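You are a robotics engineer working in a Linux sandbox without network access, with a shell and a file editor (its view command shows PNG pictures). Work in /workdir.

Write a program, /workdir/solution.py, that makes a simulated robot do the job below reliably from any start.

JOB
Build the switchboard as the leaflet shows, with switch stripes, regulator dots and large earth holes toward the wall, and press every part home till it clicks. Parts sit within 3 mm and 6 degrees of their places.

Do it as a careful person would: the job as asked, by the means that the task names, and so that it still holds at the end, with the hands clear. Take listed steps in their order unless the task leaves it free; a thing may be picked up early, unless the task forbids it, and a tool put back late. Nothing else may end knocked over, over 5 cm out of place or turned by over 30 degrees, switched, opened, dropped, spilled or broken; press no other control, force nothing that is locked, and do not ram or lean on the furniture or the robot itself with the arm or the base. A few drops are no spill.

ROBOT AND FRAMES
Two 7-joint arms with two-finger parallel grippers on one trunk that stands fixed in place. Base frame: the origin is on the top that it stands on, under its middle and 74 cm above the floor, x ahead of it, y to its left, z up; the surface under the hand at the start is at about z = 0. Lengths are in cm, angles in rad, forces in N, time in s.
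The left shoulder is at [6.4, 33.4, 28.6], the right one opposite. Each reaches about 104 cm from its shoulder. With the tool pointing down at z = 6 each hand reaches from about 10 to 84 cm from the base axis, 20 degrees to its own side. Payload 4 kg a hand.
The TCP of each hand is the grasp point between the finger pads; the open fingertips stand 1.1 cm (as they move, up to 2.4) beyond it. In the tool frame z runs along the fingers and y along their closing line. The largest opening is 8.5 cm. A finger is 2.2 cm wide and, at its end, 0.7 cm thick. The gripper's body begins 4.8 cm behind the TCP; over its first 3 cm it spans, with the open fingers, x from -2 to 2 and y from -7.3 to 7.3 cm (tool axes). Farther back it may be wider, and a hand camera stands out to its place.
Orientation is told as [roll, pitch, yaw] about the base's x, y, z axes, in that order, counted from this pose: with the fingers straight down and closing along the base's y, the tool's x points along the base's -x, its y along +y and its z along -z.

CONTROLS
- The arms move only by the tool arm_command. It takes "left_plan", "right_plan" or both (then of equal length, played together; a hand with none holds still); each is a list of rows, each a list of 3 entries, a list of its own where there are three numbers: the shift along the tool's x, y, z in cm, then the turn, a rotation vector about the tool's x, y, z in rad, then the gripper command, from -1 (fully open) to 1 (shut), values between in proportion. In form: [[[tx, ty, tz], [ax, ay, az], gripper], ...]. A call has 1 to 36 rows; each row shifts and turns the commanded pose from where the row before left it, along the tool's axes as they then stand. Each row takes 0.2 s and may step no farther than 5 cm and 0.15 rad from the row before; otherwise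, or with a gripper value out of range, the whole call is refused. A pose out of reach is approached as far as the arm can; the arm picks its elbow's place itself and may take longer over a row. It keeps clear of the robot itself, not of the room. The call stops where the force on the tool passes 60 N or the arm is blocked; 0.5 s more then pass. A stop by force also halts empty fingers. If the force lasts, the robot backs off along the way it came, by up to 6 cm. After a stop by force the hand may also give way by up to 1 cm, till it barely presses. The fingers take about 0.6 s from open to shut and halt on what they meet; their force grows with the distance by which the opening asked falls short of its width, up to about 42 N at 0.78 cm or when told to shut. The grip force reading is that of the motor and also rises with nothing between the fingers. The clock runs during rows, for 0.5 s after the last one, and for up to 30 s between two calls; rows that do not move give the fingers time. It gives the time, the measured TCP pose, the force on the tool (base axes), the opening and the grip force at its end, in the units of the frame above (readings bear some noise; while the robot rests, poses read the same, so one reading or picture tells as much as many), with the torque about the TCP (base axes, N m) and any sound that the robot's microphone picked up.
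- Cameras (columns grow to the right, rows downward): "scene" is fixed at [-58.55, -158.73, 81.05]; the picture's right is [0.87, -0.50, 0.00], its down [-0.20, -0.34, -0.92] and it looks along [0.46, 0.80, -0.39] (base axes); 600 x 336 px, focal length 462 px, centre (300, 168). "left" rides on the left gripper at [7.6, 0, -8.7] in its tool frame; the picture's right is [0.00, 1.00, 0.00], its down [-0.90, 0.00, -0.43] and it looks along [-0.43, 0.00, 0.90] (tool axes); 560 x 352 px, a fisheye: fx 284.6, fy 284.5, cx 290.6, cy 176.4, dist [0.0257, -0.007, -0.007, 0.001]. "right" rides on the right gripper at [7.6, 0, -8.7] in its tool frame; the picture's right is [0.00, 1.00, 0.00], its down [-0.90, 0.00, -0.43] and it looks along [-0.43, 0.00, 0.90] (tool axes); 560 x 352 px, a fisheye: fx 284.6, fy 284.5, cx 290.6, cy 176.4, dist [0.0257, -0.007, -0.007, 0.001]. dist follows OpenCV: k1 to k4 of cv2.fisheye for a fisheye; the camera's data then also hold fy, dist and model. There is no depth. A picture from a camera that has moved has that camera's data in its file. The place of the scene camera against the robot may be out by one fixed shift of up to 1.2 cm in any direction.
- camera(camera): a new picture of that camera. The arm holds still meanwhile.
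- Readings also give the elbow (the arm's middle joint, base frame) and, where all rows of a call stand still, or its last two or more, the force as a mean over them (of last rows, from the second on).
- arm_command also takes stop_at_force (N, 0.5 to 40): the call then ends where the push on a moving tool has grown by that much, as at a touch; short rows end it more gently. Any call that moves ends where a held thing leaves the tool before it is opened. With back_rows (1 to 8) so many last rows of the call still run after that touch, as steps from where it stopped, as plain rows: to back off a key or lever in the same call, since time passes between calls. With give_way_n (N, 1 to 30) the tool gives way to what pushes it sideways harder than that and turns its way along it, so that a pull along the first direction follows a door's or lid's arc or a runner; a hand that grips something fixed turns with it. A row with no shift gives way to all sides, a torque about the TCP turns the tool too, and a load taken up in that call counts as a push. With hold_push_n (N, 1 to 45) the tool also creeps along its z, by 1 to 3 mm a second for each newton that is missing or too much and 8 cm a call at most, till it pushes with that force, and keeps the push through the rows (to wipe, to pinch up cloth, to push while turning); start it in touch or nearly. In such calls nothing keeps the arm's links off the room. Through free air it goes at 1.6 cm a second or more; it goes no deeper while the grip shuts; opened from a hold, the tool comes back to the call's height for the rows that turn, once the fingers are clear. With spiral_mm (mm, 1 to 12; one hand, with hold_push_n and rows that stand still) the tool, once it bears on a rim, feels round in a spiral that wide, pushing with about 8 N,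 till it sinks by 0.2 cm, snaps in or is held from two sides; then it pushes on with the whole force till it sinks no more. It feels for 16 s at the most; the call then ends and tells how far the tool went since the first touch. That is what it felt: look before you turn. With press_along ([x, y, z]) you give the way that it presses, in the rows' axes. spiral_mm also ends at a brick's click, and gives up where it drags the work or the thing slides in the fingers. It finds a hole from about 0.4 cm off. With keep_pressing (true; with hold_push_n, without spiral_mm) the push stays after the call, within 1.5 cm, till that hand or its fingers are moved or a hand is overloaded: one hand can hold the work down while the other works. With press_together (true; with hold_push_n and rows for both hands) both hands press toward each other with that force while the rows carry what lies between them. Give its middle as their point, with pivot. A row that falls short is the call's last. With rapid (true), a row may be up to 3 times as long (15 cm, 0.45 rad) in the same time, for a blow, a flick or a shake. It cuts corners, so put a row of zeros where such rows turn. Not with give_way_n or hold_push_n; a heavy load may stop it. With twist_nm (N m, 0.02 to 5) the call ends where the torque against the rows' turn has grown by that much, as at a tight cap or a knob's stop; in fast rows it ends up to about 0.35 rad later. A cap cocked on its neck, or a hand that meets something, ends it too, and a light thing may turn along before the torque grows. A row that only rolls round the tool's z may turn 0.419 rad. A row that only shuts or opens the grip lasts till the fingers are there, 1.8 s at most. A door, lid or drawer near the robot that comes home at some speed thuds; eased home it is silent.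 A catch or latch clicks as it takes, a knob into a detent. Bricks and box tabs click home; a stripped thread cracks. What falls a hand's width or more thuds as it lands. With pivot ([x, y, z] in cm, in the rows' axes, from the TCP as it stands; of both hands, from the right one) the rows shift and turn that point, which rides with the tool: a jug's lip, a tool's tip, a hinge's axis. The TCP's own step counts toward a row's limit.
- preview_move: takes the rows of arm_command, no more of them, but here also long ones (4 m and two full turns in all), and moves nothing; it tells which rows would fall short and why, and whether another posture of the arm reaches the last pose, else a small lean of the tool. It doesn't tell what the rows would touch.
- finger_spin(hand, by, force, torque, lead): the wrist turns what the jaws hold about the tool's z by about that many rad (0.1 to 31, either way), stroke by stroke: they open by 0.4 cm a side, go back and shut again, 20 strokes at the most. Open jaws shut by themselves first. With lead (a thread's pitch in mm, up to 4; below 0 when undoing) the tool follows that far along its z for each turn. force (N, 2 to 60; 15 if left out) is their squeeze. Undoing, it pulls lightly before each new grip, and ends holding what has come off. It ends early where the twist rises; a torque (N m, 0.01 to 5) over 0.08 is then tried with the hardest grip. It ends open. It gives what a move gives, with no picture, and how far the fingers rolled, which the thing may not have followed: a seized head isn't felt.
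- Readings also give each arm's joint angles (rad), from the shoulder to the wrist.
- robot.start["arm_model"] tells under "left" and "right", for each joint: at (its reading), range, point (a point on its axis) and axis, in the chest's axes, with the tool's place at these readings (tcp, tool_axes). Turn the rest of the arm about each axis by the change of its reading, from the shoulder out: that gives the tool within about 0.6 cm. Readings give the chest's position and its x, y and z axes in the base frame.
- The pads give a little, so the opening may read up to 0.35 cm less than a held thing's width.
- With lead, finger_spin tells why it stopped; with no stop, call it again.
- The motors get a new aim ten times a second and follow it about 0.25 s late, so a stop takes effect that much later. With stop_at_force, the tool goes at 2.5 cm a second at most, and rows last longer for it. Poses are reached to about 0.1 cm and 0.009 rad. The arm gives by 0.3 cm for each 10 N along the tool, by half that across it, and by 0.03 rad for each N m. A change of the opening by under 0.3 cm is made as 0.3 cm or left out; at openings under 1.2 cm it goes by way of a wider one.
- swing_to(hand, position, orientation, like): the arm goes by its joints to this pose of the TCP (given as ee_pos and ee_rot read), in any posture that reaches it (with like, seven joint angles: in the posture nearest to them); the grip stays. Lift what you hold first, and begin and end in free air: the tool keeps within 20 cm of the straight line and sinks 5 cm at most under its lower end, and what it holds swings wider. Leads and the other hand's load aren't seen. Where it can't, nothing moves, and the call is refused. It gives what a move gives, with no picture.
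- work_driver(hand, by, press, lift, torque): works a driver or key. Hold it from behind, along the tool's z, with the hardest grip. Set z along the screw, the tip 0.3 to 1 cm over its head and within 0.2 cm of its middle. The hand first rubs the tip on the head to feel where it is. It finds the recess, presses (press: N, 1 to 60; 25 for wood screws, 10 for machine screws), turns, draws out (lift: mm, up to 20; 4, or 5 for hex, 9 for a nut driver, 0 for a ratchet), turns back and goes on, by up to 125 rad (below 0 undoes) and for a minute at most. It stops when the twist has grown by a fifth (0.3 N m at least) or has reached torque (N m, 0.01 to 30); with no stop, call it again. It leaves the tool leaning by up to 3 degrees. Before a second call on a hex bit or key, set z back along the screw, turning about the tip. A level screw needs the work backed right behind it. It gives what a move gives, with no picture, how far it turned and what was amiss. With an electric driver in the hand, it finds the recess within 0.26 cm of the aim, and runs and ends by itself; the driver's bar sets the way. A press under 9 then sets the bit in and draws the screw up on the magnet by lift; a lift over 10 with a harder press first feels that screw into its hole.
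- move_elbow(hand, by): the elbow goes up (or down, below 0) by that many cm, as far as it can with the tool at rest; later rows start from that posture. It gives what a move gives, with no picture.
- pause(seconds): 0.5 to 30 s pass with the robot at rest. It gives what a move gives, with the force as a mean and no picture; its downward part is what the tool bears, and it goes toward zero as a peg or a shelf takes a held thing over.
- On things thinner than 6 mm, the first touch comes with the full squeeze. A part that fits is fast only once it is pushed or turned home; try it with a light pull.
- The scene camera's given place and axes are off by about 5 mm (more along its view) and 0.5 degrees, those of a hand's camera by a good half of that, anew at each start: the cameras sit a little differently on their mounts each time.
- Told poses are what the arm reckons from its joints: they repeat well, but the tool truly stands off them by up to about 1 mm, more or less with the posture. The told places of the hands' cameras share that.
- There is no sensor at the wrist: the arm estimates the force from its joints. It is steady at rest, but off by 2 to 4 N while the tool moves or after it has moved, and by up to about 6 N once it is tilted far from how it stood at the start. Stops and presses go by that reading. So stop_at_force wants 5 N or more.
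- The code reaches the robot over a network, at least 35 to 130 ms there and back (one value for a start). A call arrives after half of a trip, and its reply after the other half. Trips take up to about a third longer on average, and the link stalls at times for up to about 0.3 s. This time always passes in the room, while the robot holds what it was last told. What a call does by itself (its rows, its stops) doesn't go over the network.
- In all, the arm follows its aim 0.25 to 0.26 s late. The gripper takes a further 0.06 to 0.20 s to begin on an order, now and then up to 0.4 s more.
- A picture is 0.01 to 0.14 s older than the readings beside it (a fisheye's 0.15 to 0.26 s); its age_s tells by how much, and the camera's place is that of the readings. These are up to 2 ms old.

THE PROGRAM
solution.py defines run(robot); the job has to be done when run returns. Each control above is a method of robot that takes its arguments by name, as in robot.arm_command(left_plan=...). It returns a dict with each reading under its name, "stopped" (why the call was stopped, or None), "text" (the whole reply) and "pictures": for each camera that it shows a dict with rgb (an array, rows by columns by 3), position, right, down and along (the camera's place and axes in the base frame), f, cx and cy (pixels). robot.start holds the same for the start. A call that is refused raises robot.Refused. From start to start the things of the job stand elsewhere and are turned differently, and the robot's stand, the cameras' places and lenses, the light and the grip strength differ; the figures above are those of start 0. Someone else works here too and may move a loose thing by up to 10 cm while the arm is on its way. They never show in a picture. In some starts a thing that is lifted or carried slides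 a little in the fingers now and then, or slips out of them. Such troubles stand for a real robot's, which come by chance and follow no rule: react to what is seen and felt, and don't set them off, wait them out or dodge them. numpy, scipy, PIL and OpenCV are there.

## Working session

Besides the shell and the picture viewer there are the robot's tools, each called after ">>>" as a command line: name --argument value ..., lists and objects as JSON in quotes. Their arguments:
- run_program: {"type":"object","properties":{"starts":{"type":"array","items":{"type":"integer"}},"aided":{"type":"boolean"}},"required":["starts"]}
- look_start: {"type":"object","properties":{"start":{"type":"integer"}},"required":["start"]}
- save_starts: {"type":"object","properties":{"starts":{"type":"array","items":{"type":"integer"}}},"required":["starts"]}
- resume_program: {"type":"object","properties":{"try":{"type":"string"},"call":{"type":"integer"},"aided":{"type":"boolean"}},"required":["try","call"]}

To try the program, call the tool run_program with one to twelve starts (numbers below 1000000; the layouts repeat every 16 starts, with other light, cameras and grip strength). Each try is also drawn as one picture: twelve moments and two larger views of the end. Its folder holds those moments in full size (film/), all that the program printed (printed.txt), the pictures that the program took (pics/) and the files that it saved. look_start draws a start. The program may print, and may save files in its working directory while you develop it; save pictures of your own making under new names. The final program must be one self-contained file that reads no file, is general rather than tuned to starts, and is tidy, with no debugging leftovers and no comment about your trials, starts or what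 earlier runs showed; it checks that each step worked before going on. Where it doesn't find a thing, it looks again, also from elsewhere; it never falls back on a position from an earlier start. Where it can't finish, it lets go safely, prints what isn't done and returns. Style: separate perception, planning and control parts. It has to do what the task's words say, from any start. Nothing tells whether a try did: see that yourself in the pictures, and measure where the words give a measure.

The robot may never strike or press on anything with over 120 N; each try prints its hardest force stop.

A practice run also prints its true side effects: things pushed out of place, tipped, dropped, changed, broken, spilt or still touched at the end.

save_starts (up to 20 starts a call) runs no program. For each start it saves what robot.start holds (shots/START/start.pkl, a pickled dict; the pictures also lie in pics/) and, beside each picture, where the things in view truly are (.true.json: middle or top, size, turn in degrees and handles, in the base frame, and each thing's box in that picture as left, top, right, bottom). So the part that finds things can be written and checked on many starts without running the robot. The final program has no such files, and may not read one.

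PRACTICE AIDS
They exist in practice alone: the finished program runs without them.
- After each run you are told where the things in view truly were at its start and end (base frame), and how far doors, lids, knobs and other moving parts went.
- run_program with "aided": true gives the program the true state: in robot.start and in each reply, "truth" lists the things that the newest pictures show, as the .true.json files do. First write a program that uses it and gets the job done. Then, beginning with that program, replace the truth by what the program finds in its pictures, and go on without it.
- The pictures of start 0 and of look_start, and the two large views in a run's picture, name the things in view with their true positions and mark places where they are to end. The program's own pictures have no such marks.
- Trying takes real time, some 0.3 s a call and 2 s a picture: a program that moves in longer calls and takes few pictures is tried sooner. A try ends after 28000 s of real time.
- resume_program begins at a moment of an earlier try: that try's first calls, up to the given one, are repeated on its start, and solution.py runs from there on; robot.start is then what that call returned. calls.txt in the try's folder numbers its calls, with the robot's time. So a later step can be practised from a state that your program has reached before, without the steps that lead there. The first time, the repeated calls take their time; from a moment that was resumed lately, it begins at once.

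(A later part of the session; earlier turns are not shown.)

```bash
cd /workdir; cat src/h_plan.py
```

```text
# ======================================================================================
# Planning: grasps, moves and views
# ======================================================================================

BITE = 0.75
SIGHT_LINE = unit(np.array([-0.3, 0, 0.95]))
SEAT_CLEARANCE = 3.0
SEATING_TILTS = np.radians([0, 10, -10, 20, -20])
TURNING_TILTS = np.radians([0, 10, -10, 20, -20, 28, -28, 35, -35, -42, 45, 52, 58])
CHANGE_OF_ARM = 14.0
ANYHOW = 3    # for a number of put-downs: into the open first, with no plan beyond that
# Searches in their order: put-downs on the way, cramped grasps, and the cost at which an earlier find will do.
SEARCHES = [(0, False, 25), (0, True, 50), (1, False, 65), (1, True, 100), (2, False, 115), (2, True, 160),
            (ANYHOW, True, np.inf)]


@dataclass
class Grasp:
    hold: np.ndarray    # the part's pose in the tool's frame
    meant: np.ndarray   # the same, as it was planned
    width: float
    opening: float
    cost: float
    slack: float = 1.1  # how much sooner than planned the part may touch the table

    def hand(self):
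        return hand_balls(self.opening, self.width)

    def tool_for(self, target):
        """The tool's pose with the part at this target, or a little higher to keep the fingers off the table."""
        tool = target @ inverse(self.hold)
        return shifted(tool, np.clip(0.22 - lowest(carried(tool, self.hand())), 0, 0.6) * Z)


@dataclass
class Goal:
    """Where a held part goes next: to its seat, or else to the table."""
    station: Station
    target: np.ndarray
    seating: bool
    cost: float


@dataclass
class Move:
    part: Part
    grasp: Grasp
    pick: Station
    goal: Goal

    @property
    def cost(self):
        return self.pick.cost + self.goal.cost


def manners_for(part, for_seating, cramped):
    """Variants of a grasp: spare opening, least height of the fingertips, lean, shift along the pads, and cost.

    For cramped places the fingers may also open less, stay higher, lean to one side or take the part off its middle.
    """
    manners = [(1.3, 0, 0, 0, 0)] + [(0.7, 0, 0, 0, 18)] * cramped
    if for_seating:
        return manners
    if part.kind is COVER:
        return manners + [(1.0, 0, 0, shift, 20 + 8 * abs(shift)) for shift in np.arange(-9, 9.1, 1.5) if cramped]
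    if part.stray:
        heights = np.maximum(place(part.pose, part.kind.grip_point)[2] + np.arange(-1.8, 2, 0.25), 0)
        manners = [(spare, height, 0, 0, cost) for spare, *_, cost in manners for height in np.unique(heights)]
    elif cramped and part.box.corners()[:, 2].max() > 2:
        manners += [(1.3, 1.25, 0, 0, 25), (0.7, 1.25, 0, 0, 40), (1.0, 0.8, 0.2, 0, 50), (1.0, 0.8, -0.2, 0, 50)]
    if cramped:
        manners += [(1.0, height, 0, shift, cost + 45) for spare, height, _, _, cost in manners if spare > 1
                    for shift in (-0.6, 0.6)]
    return manners


def grasps_of(part, for_seating, cramped):
    """Ways to take a part as it lies, each as (grasp, tool pose, way back from it)."""
    kind, result = part.kind, []
    shallow = for_seating or kind is COVER
    if for_seating and kind is not COVER and (part.stray or not part.upright):
        return result
    manners = manners_for(part, for_seating, cramped)
    frames = [part.pose @ alike for alike in kind.alike()] if for_seating or kind.symmetry == 0 else [part.pose]
    for at, axis in itertools.product(frames, [1] if shallow else [1, 2] if kind.symmetry == 0 else [1, 0, 2]):
        if abs(at[2, axis]) > (0.72 if part.stray else 0.2):
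            continue
        slant = turn_between(Z, at[:3, 2]) if shallow else turn_between(at[:3, axis] * [1, 1, 0], at[:3, axis])
        slant = slant if part.stray else np.eye(3)
        closing, width = at[:3, axis] @ slant, kind.grip_width(axis)
        point = place(at, kind.shape.centre if axis == 2 else kind.grip_point)
        yaws = np.arctan2(closing[1], closing[0]) + np.array([0.5, -0.5]) * np.pi
        for yaw, tilt, manner in itertools.product(yaws, SEATING_TILTS if shallow else TURNING_TILTS, manners):
            spare, height, lean, shift, cost = manner
            corner, ahead = 1.1 * abs(np.sin(tilt)), flat_pose(0, 0, 0, yaw)[:3, 0]
            depth = (BITE - corner) / np.cos(tilt) if shallow else 1.1
            lift = max(0, height + 0.25 - (point[2] - depth * np.cos(tilt) - corner))
            if kind is COVER and abs(place(inverse(at), point + shift * ahead)[0]) > 8:
                continue
            middle, back = pose(point, slant) @ pose(lift * Z + shift * ahead), pose((depth - fingertip(width)) * Z)
            hold = inverse(middle @ pose(axes=tool_axes(yaw, tilt)) @ back) @ at
            tool = middle @ pose(axes=turn(lean * ahead) @ tool_axes(yaw, tilt)) @ back
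            if part.stray and not shallow:
                bite = -kind.block.distance(place(inverse(hold), fingertip(width) * Z))
                if bite < 0.3:
                    continue
                cost += 70 * ramp(bite, 1.0, 0.3)
            cost += 330 * abs(tilt) if shallow else 6 * abs(tilt) + 15 * (axis == 2) + 30 * (1 - slant[2, 2])
            cost += 40 * sum(gap < 1.5 and angle < 0.2 for gap, angle in (pose_gap(tool, bad) for bad in part.failed))
            grasp = Grasp(hold, hold, width, width + spare, cost)
            result.append((grasp, tool, HOVER * slant[:, 2]))
            if cramped and abs(tilt) > 0.3 and not part.stray:
                result.append((replace(grasp, cost=cost + 10), tool, -HOVER * tool[:3, 2]))
    return result


def load_balls(kind, hold):
    """Points all over a held part, in the tool's frame."""
    low, high = kind.shape.low, kind.shape.high
    points = grid(*[np.linspace(a, b, 2 + int((b - a) / 4)) for a, b in zip(low, high)])
    return np.column_stack([place(hold, points), np.zeros(len(points))])


class Planner:
    """Chooses what the arms do; it moves nothing."""

    def __init__(self, scene, arms, active=None):
        self.scene, self.arms, self.active = scene, arms, active
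        self.bumps = np.zeros((0, 3))   # where a tool was when its arm was stopped on its way
        self.parked = {side: self.parking(side) for side in SIDES}

    def space(self, side, without=None, as_now=False):
        """The room for one arm, with the other arm parked, or as it stands now."""
        other = next(arm for arm in self.arms.values() if arm.side != side)
        joints = other.joints if as_now else self.parked[other.side]
        return Space(side, self.arms[side].kinematics, self.scene.obstacles(without, exact=True),
                     other.kinematics.balls(joints, other.opening))

    def parking(self, side):
        """A posture high over the arm's own base, turned away from the other arm."""
        kinematics = self.arms[side].kinematics
        postures = np.array([tuck + heading * np.eye(7)[0] for tuck in TUCKED for heading in np.linspace(-2, 2, 21)])
        postures *= kinematics.signs
        space = Space(side, kinematics, self.scene.obstacles())
        clearance = space.clearance(postures, hand_balls(WIDEST, 0) + [0, 0, 0, 5])
        elbow, wrist, tools = kinematics.forward(postures)
        outward = np.sign(kinematics.shoulder[1]) * (elbow + 0.7 * wrist)[:, 1]
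        cost = 4 * np.abs(postures[:, 0]) + 50 * self.near_bump(tools[:, :3, 3])
        return postures[np.argmax(10 * clearance + outward - cost)]

    def note_bump(self, side):
        self.bumps = np.vstack([self.bumps, self.arms[side].tool[:3, 3]])
        self.parked[side] = self.parking(side)

    def near_bump(self, points):
        return ramp(cdist(points, self.bumps).min(1, initial=np.inf), 12, 6)

    def route(self, side, goal, hand, loaded=False):
        def surcharge(points):
            risk_of_fall = 0.5 * ~self.scene.over_table(points) + 0.006 * np.maximum(points[:, 2] - 16, 0)
            return loaded * risk_of_fall + 0.5 * self.near_bump(points)

        return self.space(side, as_now=True).route(self.arms[side].joints, goal, hand, surcharge)

    # ---- moving parts

    def next_move(self, parts, seat):
        """The first move of a good way to bring one of these parts to the seat, or None.

        Parts of another kind are only brought to the table.
        """
        starts = {side: arm.joints for side, arm in self.arms.items()}
        best = None
        for (stops, cramped, good_enough), part in itertools.product(SEARCHES, parts):
            if best and best.cost < good_enough:
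                break
            if part.kind is seat.kind or stops == ANYHOW:
                move = self.best_move(part, seat, stops, starts, self.active, cramped)
                best = move if move and (not best or move.cost < best.cost) else best
        return best

    def picks(self, part, for_seating, cramped, starts, active):
        """Each (grasp, station) from which an arm can take the part, cheapest first."""
        grasps, found = grasps_of(part, for_seating, cramped), []
        for side, opening in itertools.product(starts, {entry[0].opening for entry in grasps}):
            group, tools, aways = zip(*[entry for entry in grasps if entry[0].opening == opening])
            space, aways = self.space(side, part), np.array(aways)
            lifted = carried(np.array([[pose(share * away) for share in (0.3, 0.6)] for away in aways]),
                             load_balls(part.kind, part.pose))
            dragging = (aways[:, 2] < HOVER - 0.01) & (space.gap(lifted).min(1) < 0.3) & (not part.stray)
            extra = np.where(dragging, np.inf, [grasp.cost + CHANGE_OF_ARM * (side != active) for grasp in group])
            stations = space.stations(np.array(tools), group[0].hand(), starts[side], extra, aways)
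            found += [(group[station.index], station) for station in stations]
        return sorted(found, key=lambda entry: entry[1].cost)

    def best_move(self, part, seat, stops, starts, active, cramped=False):
        """The best first move if the part is put down this many times on its way."""
        moves = []
        for grasp, pick in self.picks(part, stops == 0, cramped, starts, active):
            if len(moves) >= max(1, 4 - stops - (stops > 1)) or any(pick.cost > move.cost for move in moves):
                break
            goal = self.best_goal(part, grasp, seat, stops, {**starts, pick.side: pick.joints}, pick.side)
            moves += [Move(part, grasp, pick, goal)] if goal else []
        return min(moves, key=lambda move: move.cost, default=None)

    def best_goal(self, part, grasp, seat, stops, starts, side):
        if stops == 0:
            return self.goal_at(side, part, grasp, seat.pose(self.scene.boards[side]), True, starts[side])
        places, goals = self.table_goals(side, part, grasp, starts[side], stops), []
        if stops == ANYHOW:
            return next((goal for goal in places if apart(goal.target[:3, 3], part.centre) > 6), None)
        for goal in places[:24 // stops ** 2]:
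            there = replace(part, pose=goal.target, stray=False, failed=[])
            after = self.best_move(there, seat, stops - 1, {**starts, side: goal.station.joints}, side)
            goals += [replace(goal, cost=goal.cost + after.cost)] if after else []
            if len(goals) >= 7 - 3 * stops:
                break
        return min(goals, key=lambda goal: goal.cost, default=None)

    def goal_at(self, side, part, grasp, target, seating, start):
        """The goal that brings the held part to this pose, or None."""
        lift = SEAT_CLEARANCE if seating else 0
        tool = shifted(grasp.tool_for(target), lift * Z)
        space = self.space(side, part)
        stations = space.stations(tool[None], grasp.hand(), start, away=(HOVER - lift) * Z)
        if stations and (seating or space.gap(load_balls(part.kind, target)) > 0.8):
            return Goal(stations[0], target, seating, stations[0].cost)
        return None

    def any_goal(self, side, part, grasp):
        """Some place for a held part that cannot go where it was meant to."""
        start = self.arms[side].joints
        goals = self.table_goals(side, part, grasp, start, 1) or self.table_goals(side, part, grasp, start, ANYHOW)
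        goal = goals[0] if goals else self.goal_at(side, part, grasp, part.pose, False, start)
        if goal is None:
            raise Trouble(f"there is no room to set the {part.kind.name} down")
        return goal

    def table_goals(self, side, part, grasp, start, stops):
        """Places on the table where the held part can be stood, cheapest first. At its last stop it stands upright."""
        kind, goals = part.kind, []
        rests = [rest for rest in kind.rests if stops == ANYHOW or rest[2, 2] > -0.5]
        for rest in rests[:1] if stops == 1 or kind is COVER else rests:
            tool = grasp.tool_for(rest)
            if abs(tool[2, 1]) > 0.15 or not -0.76 < np.arctan2(tool[2, 0], -tool[2, 2]) < 1.07:
                continue
            spots, costs = self.free_spots(part, self.arms[side].kinematics.shoulder)
            yaws = np.linspace(0, 2 * np.pi, 12, endpoint=False)
            places = np.array([flat_pose(*spot, yaw) for spot in spots for yaw in yaws]).reshape(-1, 4, 4)
            extra = np.repeat(costs, len(yaws)) + (200 if kind is COVER else 20)
            stations = self.space(side, part).stations(places @ tool, grasp.hand(), start, extra)
            goals += [Goal(station, places[station.index] @ rest, False, station.cost) for station in stations]
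        goals.sort(key=lambda goal: goal.cost)
        rank = [sum(apart(goal.target[:3, 3], other.target[:3, 3]) < 3 for other in goals[:index])
                for index, goal in enumerate(goals[:150])]
        return [goal for goal, count in zip(goals, rank) if count < 2]

    def free_spots(self, part, shoulder):
        """Some well spread points of bare table, and what each costs."""
        points, room = self.scene.room(part)
        room = room - np.linalg.norm(part.kind.shape.high[:2])
        reach = np.linalg.norm((points - shoulder)[:, :2], axis=1)
        cost = 10 * ramp(room, 6, 1.5) + 0.08 * np.linalg.norm((points - part.centre)[:, :2], axis=1)
        cost += 0.1 * np.linalg.norm((points - self.scene.board[:3, 3])[:, :2], axis=1)
        cost += 10 * ramp(abs(reach - 48), 14, 30)
        cost[(room < 1.5) | (reach > 88) | (reach < 16)] = np.inf
        spots, costs = [], []
        while len(spots) < 18 and np.isfinite(cost.min(initial=np.inf)):
            spots.append(points[cost.argmin()])
            costs.append(cost.min())
            cost[np.linalg.norm(points - spots[-1], axis=1) < 7] = np.inf
        return spots, costs

    def press_station(self, seat):
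        """The station from which the fingertips press the part home, and their pose once it is home."""
        kind, offers = seat.kind, []
        beside = sum(np.sign(other.column - seat.column) for other in self.scene.seated if other.row == seat.row
                     and abs(other.column - seat.column) < 1.6) * (kind.family == "narrow")
        quarters = [0, 2] if kind.family == "narrow" else range(4)
        yaws, tilts = grid(np.array(quarters) * np.pi / 2, SEATING_TILTS).T
        for side, arm in self.arms.items():
            at = seat.pose(self.scene.boards[side])
            point = place(at, (-0.15 * beside, 0, kind.press_height))
            tools = np.array([pose(point, tool_axes(yaw_of(at) + yaw, tilt))
                              @ pose((1.1 * np.sign(tilt), 0, -fingertip(kind.press_opening)))
                              for yaw, tilt in zip(yaws, tilts)])
            extra = 150 * np.abs(tilts) + 3 * CHANGE_OF_ARM * (side != self.active)
            stations = self.space(side).stations(shifted(tools, SEAT_CLEARANCE * Z), hand_balls(WIDEST, 0), arm.joints,
                                                 extra, (HOVER - SEAT_CLEARANCE) * Z)
            offers += [(station, tools[station.index]) for station in stations]
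        if not offers:
            raise Trouble(f"no hand can press the {kind.name}")
        return min(offers, key=lambda offer: offer[0].cost)

    # ---- looking

    def view_stations(self, side, eyes, yaws, tilts, rise=0.0):
        """Tool poses that put the camera at each of these points with each yaw and tilt, as far as possible."""
        arm = self.arms[side]
        tools = np.array([pose(eye, tool_axes(yaw, tilt)) @ pose(-arm.camera[:3, 3])
                          for eye, yaw, tilt in zip(eyes, yaws, tilts)])
        hand = hand_balls(WIDEST, WIDEST) + [0, 0, 0, 2]
        return self.space(side).stations(tools, hand, arm.joints, CHANGE_OF_ARM * (side != self.active), rise * Z)

    def views_of(self, side, point, yaws, distances, rise=0.0):
        """Stations from which the camera looks at the point, just past the fingers."""
        yaws, tilts, distances = grid(yaws, np.radians([0, 20, -15, 45]), distances).T
        eyes = [point - distance * tool_axes(yaw, tilt) @ SIGHT_LINE
                for yaw, tilt, distance in zip(yaws, tilts, distances)]
        extra = 15 * np.abs(tilts) + distances
        stations = [replace(station, cost=station.cost + extra[station.index])
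                    for station in self.view_stations(side, eyes, yaws, tilts, rise)]
        return sorted(stations, key=lambda station: station.cost)

    def any_views(self, point, yaws, distances):
        stations = [station for side in SIDES for station in self.views_of(side, point, yaws, distances)]
        return sorted(stations, key=lambda station: station.cost)

    def board_views(self, side, yaw):
        """Stations that look at the board from about this side, both from their hover and from close by."""
        centre = self.scene.board[:3, 3]
        return (self.views_of(side, centre, [yaw], (15, 19), 9)
                or self.views_of(side, centre, [yaw - 0.6, yaw, yaw + 0.6], (17, 24, 34), 6))

    def best_survey(self, sides):
        """The station that shows most of the unsearched table for its cost, and how many square cm it shows."""
        cells, weights = self.scene.unsearched_cells()
        places = grid(np.arange(-50, 51, 12.5), np.arange(-36, 37, 12), [36, 46], np.arange(8) * np.pi / 4, [0.1, 0.5])
        offers = [(0.0, 0.0, None)]
        for side in sides:
            arm = self.arms[side]
            stations = self.view_stations(side, place(self.scene.ground, places[:, :3]), places[:, 3], places[:, 4])
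            for station in stations[:400]:
                area = weights @ self.scene.searchable(replace(arm.blank, frame=station.tool @ arm.camera), cells)
                offers.append((area / (station.cost + 15), area, station))
        return max(offers, key=lambda offer: offer[0])[:0:-1]
```

```bash
cd /workdir; cat src/j_job.py
```

```text
# ======================================================================================
# The job
# ======================================================================================

HARDEST_PRESS = 52.0


class Job:
    def __init__(self, robot):
        self.sounds = []    # the clicks and pops since the last part was taken
        self.arms = {side: Arm(robot, side, self.sounds) for side in SIDES}
        overview = Picture.from_reply(robot.start["pictures"]["scene"])
        overview.robot = np.concatenate([MAST_BALLS, *[arm.balls() for arm in self.arms.values()]])
        self.first_pictures = [Scene.masked(overview, [])] + [arm.blank for arm in self.arms.values()]
        self.scene = self.planner = None
        self.load = None    # (part, grasp) while the active arm holds something
        self.pressed = []   # the seats at which a part has been pressed

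    @property
    def arm(self):
        return self.arms[self.planner.active]

    @property
    def clicked(self):
        return self.sounds[-1:] == ["snap"]

    def build(self):
        self.find_bearings()
        for arm in sorted(self.arms.values(), key=lambda arm: -apart(arm.kinematics.shoulder, self.scene.board[:3, 3])):
            self.retry(self.measure_board, arm.side)
            self.retry(self.survey, [arm.side], 250)
        for seat in SEATS:
            self.retry(self.fill, seat, attempts=10)

    def retry(self, step, *arguments, attempts=3):
        for attempt in range(attempts):
            try:
                if attempt:
                    self.get_clear()
                return step(*arguments)
            except (Trouble, ValueError, LookupError) as trouble:   # the last two: a picture that nothing fits
                if attempt == attempts - 1:
                    raise
                print(f"Trying again, since {trouble}.")

    def finish(self):
        """Lets go of what is held, and takes both hands away."""
        if self.planner is None or self.planner.active is None:
            return
        try:
            self.get_clear()
        except Trouble:
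            self.let_go()
        for side in SIDES:
            self.retry(self.park, side)

    # ---- getting about

    def follow(self, arm, goal, hand, tool=None):
        route = self.planner.route(arm.side, goal, hand, self.load is not None)
        for joints in route:
            before, done = arm.joints, arm.swing(joints, tool if joints is route[-1] else None)
            self.check_load()
            if not done:
                self.planner.note_bump(arm.side)
                arm.swing(before)
                raise Trouble(f"the {arm.side} arm was stopped on its way")

    def park(self, side):
        arm, goal = self.arms[side], self.planner.parked[side]
        if pose_gap(arm.tool, arm.kinematics.forward(goal)[2])[0] > 1.5:
            self.follow(arm, goal, hand_balls(arm.opening, arm.opening))

    def travel(self, station, opening=None):
        """Brings the station's arm to hover there, with the other arm out of the way."""
        self.park(next(side for side in SIDES if side != station.side))
        self.planner.active = station.side
        arm = self.arm
        if opening is not None:
            arm.grip(opening)
        hand = hand_balls(arm.opening, arm.opening)
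        if self.load is not None:
            hand = np.concatenate([hand, load_balls(self.load[0].kind, self.load[1].hold)])
        distance, angle = pose_gap(arm.aim, station.hover)
        if distance < 2.5 and angle < 0.3 and np.abs(arm.joints - station.joints).max() < 0.5:
            arm.back_off(station.hover)
            self.check_load()
        else:
            self.follow(arm, station.joints, hand, station.hover)

    def check_load(self):
        if self.load is not None and self.arm.opening < self.load[1].width - 0.6:
            part, self.load = self.load[0], None
            self.scene.note_loss(self.arm.tool[:3, 3])
            raise Trouble(f"the {part.kind.name} slipped out of the fingers")

    def get_clear(self):
        """After trouble: lifts the hand and sets down what it holds."""
        if self.planner.active is None:
            return
        arm = self.arm
        if self.load is None and arm.asked_opening < arm.opening - 0.5:
            arm.grip(arm.opening + 0.8)
        arm.back_off(shifted(arm.aim, max(0.0, 9.0 - arm.aim[2, 3]) * Z))
        if self.load is not None:
            self.deliver(self.planner.any_goal(arm.side, *self.load))

    def let_go(self):
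        """Sets the load down on whatever is under it."""
        arm, above = self.arm, self.arm.aim
        if self.load is not None:
            arm.feel(shifted(above, (2.5 - above[2, 3]) * Z), 8, 1.5)
            self.load = None
            arm.grip(min(arm.opening + 1, WIDEST))
            arm.back_off(above)

    # ---- looking

    def take_picture(self):
        picture = self.arm.look()
        other = next(arm for arm in self.arms.values() if arm is not self.arm)
        picture.robot = np.concatenate([MAST_BALLS, other.balls(), self.arm.balls()[:20]])
        return picture

    def look_from(self, station):
        self.travel(station, WIDEST)
        picture = self.take_picture()
        self.scene.note_leaflet(picture)
        self.scene.note(picture)
        return picture

    def find_bearings(self):
        """Finds the board, the leaflet and the wall, from higher up if the first pictures do not show them."""
        pictures = self.first_pictures
        for attempt in range(4):
            board, strength = find_board(pictures)
            if strength > 1.0:
                break
            for arm in self.arms.values():
                arm.line(shifted(arm.aim, (12 if attempt == 0 else 0) * Z))
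                arm.line(arm.aim @ flat_pose(0, 0, 0, -1.3 * np.sign(arm.joints[6]) * arm.kinematics.signs[6]))
                pictures.append(arm.look())
        else:
            raise Trouble("the board is not to be seen")
        self.lay_out(track_board(pictures[1:], find_board(pictures, facing_wall(board, pictures))[0]))

    def lay_out(self, board, active=None):
        """Begins the map of the table around this board."""
        self.scene = Scene(board)
        for picture in self.first_pictures:
            self.scene.note_from_afar(picture)
        for picture in self.first_pictures[1:]:
            self.scene.note_cover(picture)
        self.planner = Planner(self.scene, self.arms, active)

    def all_round(self, views):
        """Yields a station for each of four headings, the nearest first; views(yaw) gives those for one heading."""
        headings = list(yaw_of(self.scene.board) + np.arange(4) * np.pi / 2)
        while headings:
            offers = [views(yaw) for yaw in headings]
            best = int(np.argmin([stations[0].cost if stations else np.inf for stations in offers]))
            headings.pop(best)
            yield from offers[best][:1]

    def round_about(self, point):
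        return self.all_round(lambda yaw: self.planner.any_views(point, [yaw - 0.35, yaw, yaw + 0.35], (24, 29, 36)))

    def measure_board(self, side):
        """Looks at the empty board from all round; that gives its place and the camera's own error."""
        arm, pictures = self.arms[side], []
        for station in self.all_round(lambda yaw: self.planner.board_views(side, yaw)):
            self.travel(station, WIDEST)
            pictures.append(self.take_picture())
            arm.back_off(station.tool)
            pictures.append(self.take_picture())
            arm.back_off(station.hover)
        if len(pictures) < 4:
            raise Trouble(f"the {side} hand cannot look at the board")
        board, correction, fit = calibrate(pictures, find_board(pictures, self.scene.board)[0])
        if fit < 0.75:
            raise Trouble("the board's edges are not clear")
        distance, angle = pose_gap(board, self.scene.board)
        if distance > 1.5 or angle > 0.02:
            self.lay_out(board, side)
        scene = self.scene
        scene.board = scene.boards[side] = board
        arm.mount = arm.mount @ correction
        for picture in pictures:
            picture.frame = picture.frame @ correction
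            scene.note_leaflet(picture)
        for picture in pictures[::2]:
            scene.note(picture)

    def survey(self, sides, least_area):
        """Looks for missing parts as long as a view shows this many square cm that are unsearched."""
        for _ in range(20):
            if not self.scene.missing():
                break
            station, area = self.planner.best_survey(sides)
            if area < least_area:
                break
            self.look_from(station)

    def look_closely(self, part, yaws):
        for station in self.planner.any_views(part.centre, yaws, (20, 26))[:1]:
            self.look_from(station)

    def hunt(self, centre, suspect=None):
        """Looks at a place from all round for missing parts in any pose, or to measure a suspect part anew."""
        scene, pictures, stations = self.scene, [], self.round_about(centre)
        while (suspect or scene.missing()) and (station := next(stations, None)):
            pictures.append(self.look_from(station))
        if suspect in scene.parts:
            scene.parts.remove(suspect)
            scene.search_again(centre, 5)
        if len(pictures) > 1:
            scene.note_strays(pictures, centre)

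    def account(self):
        """Seeks whatever is missing, first around the places where parts were lost."""
        scene = self.scene
        for loss in scene.losses[:4]:
            for centre in scene.haunts(loss):
                self.hunt(centre)
        scene.losses.clear()
        self.survey(SIDES, 10)

    def inspect(self, kind):
        """Looks again at the faces of the parts that might be of this kind."""
        scene = self.scene
        doubtful = [part for part in scene.parts if kind in part.doubts]
        for part in sorted(doubtful, key=lambda part: (scene.spare(part.kind) <= 0, part.doubts[kind])):
            if kind in scene.missing():
                self.look_closely(part, np.arctan2(*part.pose[1::-1, 2]) + np.linspace(-0.8, 0.8, 5))

    def search_everywhere(self):
        scene = self.scene
        scene.puzzles.clear()
        scene.parts = [part for part in scene.parts if part.stray or part.kind is COVER]
        scene.search_again(scene.board[:3, 3], 60)
        self.survey(SIDES, 3)
        for centre in scene.haunts(scene.board[:3, 3]) + scene.chief_puzzles():
            self.hunt(centre)

    def parts_for(self, seat):
        """The loose parts of the seat's kind, the handiest first; searches for one if none is known."""
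        def known():
            return [part for part in self.scene.parts if part.kind is seat.kind]

        for search in [self.account] + [lambda: self.inspect(seat.kind), self.search_everywhere] * 2:
            if not known():
                search()
        if not known():
            raise DeadEnd(f"no {seat.kind.name} is to be found")
        return sorted(known(), key=lambda part: (not part.upright, apart(part.centre, self.arm.tool[:3, 3])))

    # ---- working

    def fill(self, seat):
        """Brings a part to the seat, by way of the table where it has to be turned or handed over."""
        scene = self.scene
        for _ in range(8):
            self.account()
            fallen = scene.fallen_into(seat)
            if fallen and seat not in self.pressed:
                scene.parts.remove(fallen)
                self.sounds.clear()
            else:
                move = self.approach(seat)
                self.take(move)
                if not self.deliver(move.goal):
                    continue
            self.pressed.append(seat)
            scene.losses.append(seat.pose(scene.board)[:3, 3])   # until it is known to be home
            self.retry(self.press, seat, attempts=2)
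            scene.losses.pop()
            scene.seated.append(seat)
            return
        raise Trouble(f"the {seat.kind.name} does not come to stand upright")

    def choose(self, seat, preferred):
        """The next move for the seat. Strays on the board go first, and so does the cover if it is in the way."""
        scene, parts = self.scene, self.parts_for(seat)
        strays = [part for part in scene.parts if part.stray and (part in parts or scene.on_board(part))]
        over = [part for part in scene.parts if part.kind is COVER and part.box.distance(parts[0].centre) < 2]
        for group in ([part for part in strays + parts + over if part is preferred], strays, parts, over):
            move = self.planner.next_move(group, seat)
            if move:
                return move
        self.hunt(parts[0].centre, parts[0])
        raise Trouble(f"no hand could take a {seat.kind.name}")

    def approach(self, seat):
        """Hovers over a part for the seat, which has just been measured; gives the move for it."""
        visited = None
        for _ in range(12):
            move = self.choose(seat, visited)
            part, again, visited = move.part, move.part is visited, None
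            if len(part.failed) > 1 + 2 * part.stray:
                self.hunt(part.centre, part)
            elif again and part.age > 1:
                self.look_closely(part, np.random.uniform(0, 2 * np.pi) + np.arange(3) * 2.1)
            else:
                distance, angle = pose_gap(self.arms[move.pick.side].tool, move.pick.hover)
                self.reach(move)
                if again and distance < 2.5 and angle < 0.3:
                    return move
                self.scene.note(self.take_picture())
                visited = part
        raise Trouble(f"the {seat.kind.name} cannot be made out")

    def reach(self, move):
        try:
            self.travel(move.pick, move.grasp.opening)
        except Trouble:
            move.part.failed.append(move.pick.tool)
            raise

    def take(self, move):
        arm, part, grasp = self.arm, move.part, move.grasp
        part.failed.append(move.pick.tool)
        part.age = 99
        if not arm.feel(move.pick.tool, 10, 0.6):
            arm.back_off(move.pick.hover)
            raise Trouble(f"the fingers met something at the {part.kind.name}")
        for opening in [grasp.width - 0.9] * (grasp.width > 2.1) + [0]:
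            arm.grip(opening)
            if abs(arm.opening - grasp.width) > 0.45:
                arm.grip(grasp.opening)
                arm.back_off(move.pick.hover)
                raise Trouble(f"the fingers did not get the {part.kind.name}")
        self.scene.parts.remove(part)
        self.load = part, grasp
        self.sounds.clear()
        arm.back_off(move.pick.hover)
        self.check_load()

    def deliver(self, goal):
        """Carries the load to its goal and lets go of it there; tells whether that is its seat."""
        part, entries = self.load[0], 0
        for _ in range(5):
            self.travel(goal.station)
            if not self.see_load() and goal.seating:
                raise Trouble(f"the {part.kind.name} does not show between the fingers as it should")
            arm, grasp = self.arm, self.load[1]
            exact = self.planner.goal_at(arm.side, part, grasp, goal.target, goal.seating, arm.joints)
            if exact is None:
                goal = self.planner.any_goal(arm.side, part, grasp)
            elif pose_gap(exact.station.hover, arm.tool)[1] > 0.3:
                goal = exact
            elif not goal.seating:
                self.stand(exact)
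                return False
            elif self.insert(exact):
                return True
            elif (entries := entries + 1) == 2:
                self.scene.losses.append(goal.target[:3, 3])   # a missing part may lie there
                break
        raise Trouble(f"the {part.kind.name} does not go into its place")

    def see_load(self):
        """Measures how the load sits between the fingers; tells whether it showed clearly."""
        (part, grasp), picture, tool = self.load, self.take_picture(), self.arm.tool
        self.check_load()
        hold, fit = measure_hold(picture, tool, part.kind, grasp.meant)
        clear = fit > (0.15 if part.kind.shape.smooth else 0.4)
        if clear:
            self.load = part, replace(grasp, hold=hold)
        picture.hide([part.kind.shape.box(tool @ self.load[1].hold)], 0.4)
        if part.kind is not COVER:
            self.scene.note(picture)
        return clear

    def stand(self, goal):
        arm, (part, grasp), station = self.arm, self.load, goal.station
        self.travel(station)
        for force in (6, 9):
            arm.feel(shifted(station.tool, -0.2 * Z), force, 0.5)
            self.check_load()
            if arm.tool[2, 3] < station.tool[2, 3] + 0.6:
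                break
        if arm.tool[2, 3] > station.tool[2, 3] + grasp.slack:
            self.scene.distrust(goal.target[:3, 3])
            self.load = part, replace(grasp, slack=grasp.slack + 0.8)   # or it hangs lower than it looks
            arm.back_off(station.hover)
            raise Trouble(f"the {part.kind.name} met something on its way down")
        arm.ease()
        self.load = None
        self.scene.parts.append(Part(part.kind, goal.target, part.doubts))
        arm.grip(grasp.opening)
        arm.back_off(station.hover)

    def insert(self, goal):
        """Pushes the held part into its seat and lets go; if it does not enter, lifts it again and says so."""
        arm, (part, grasp) = self.arm, self.load
        kind, home = part.kind, goal.target @ inverse(grasp.hold)
        tips = lowest(carried(home, hand_balls(grasp.width, grasp.width))) - self.scene.board[2, 3]
        self.travel(goal.station)
        if arm.feel(shifted(home, (kind.sink + 0.9) * Z), 10, 0.6):
            arm.feel(shifted(home, max(0.0, 0.1 - tips) * Z), kind.entry_force, 0.25)
        self.check_load()
        if kind.sink - kind.least_entry < arm.tool[2, 3] - home[2, 3] < kind.sink + 0.3:
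            arm.seek(10)
            self.check_load()
        if arm.tool[2, 3] - home[2, 3] > kind.sink - kind.least_entry:
            arm.back_off(goal.station.hover)
            return False
        arm.ease()
        self.load = None
        arm.grip(grasp.width + 0.8)
        arm.back_off(shifted(goal.station.hover, 0.5 * Z))
        return True

    def press(self, seat):
        """Presses the part with the fingertips until it clicks."""
        kind = seat.kind
        station, home = self.planner.press_station(seat)
        self.travel(station, kind.press_opening)
        arm = self.arm
        if arm.feel(shifted(home, (kind.sink + 0.3) * Z), 12, 0.6):
            arm.feel(shifted(home, -0.7 * Z), 22, 0.25)
        for _ in range(14):
            if self.clicked or arm.push > HARDEST_PRESS or arm.tool[2, 3] > home[2, 3] + kind.sink - 0.3:
                break
            arm.line(shifted(arm.aim, -0.3 * Z))
        arm.back_off(shifted(station.hover, 2 * Z))
        arm.grip(WIDEST)
        if not self.clicked:
            raise Trouble(f"the {kind.name} did not click home")
        self.check_seat(seat)

    def check_seat(self, seat):
        """Makes sure that a picture shows the part in its place."""
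        for station in itertools.chain([None], self.round_about(seat.pose(self.scene.board)[:3, 3])):
            if station:
                self.travel(station, WIDEST)
            if shows_seated(self.take_picture(), seat.kind, seat.pose(self.scene.boards[self.arm.side])):
                return
        raise Trouble(f"the {seat.kind.name} does not show in its place")


def run(robot):
    np.random.seed(0)
    job = Job(robot)
    for step in (job.build, job.finish):
        try:
            step()
        except Exception as trouble:   # whatever ends the work, the hands still have to let go and clear off
            print(f"Stopped, since {trouble}.")
    undone = [seat.kind.name for seat in SEATS if job.scene is None or seat not in job.scene.seated]
    print("Not fitted: " + ", ".join(undone) if undone else "The switchboard is built.")
```

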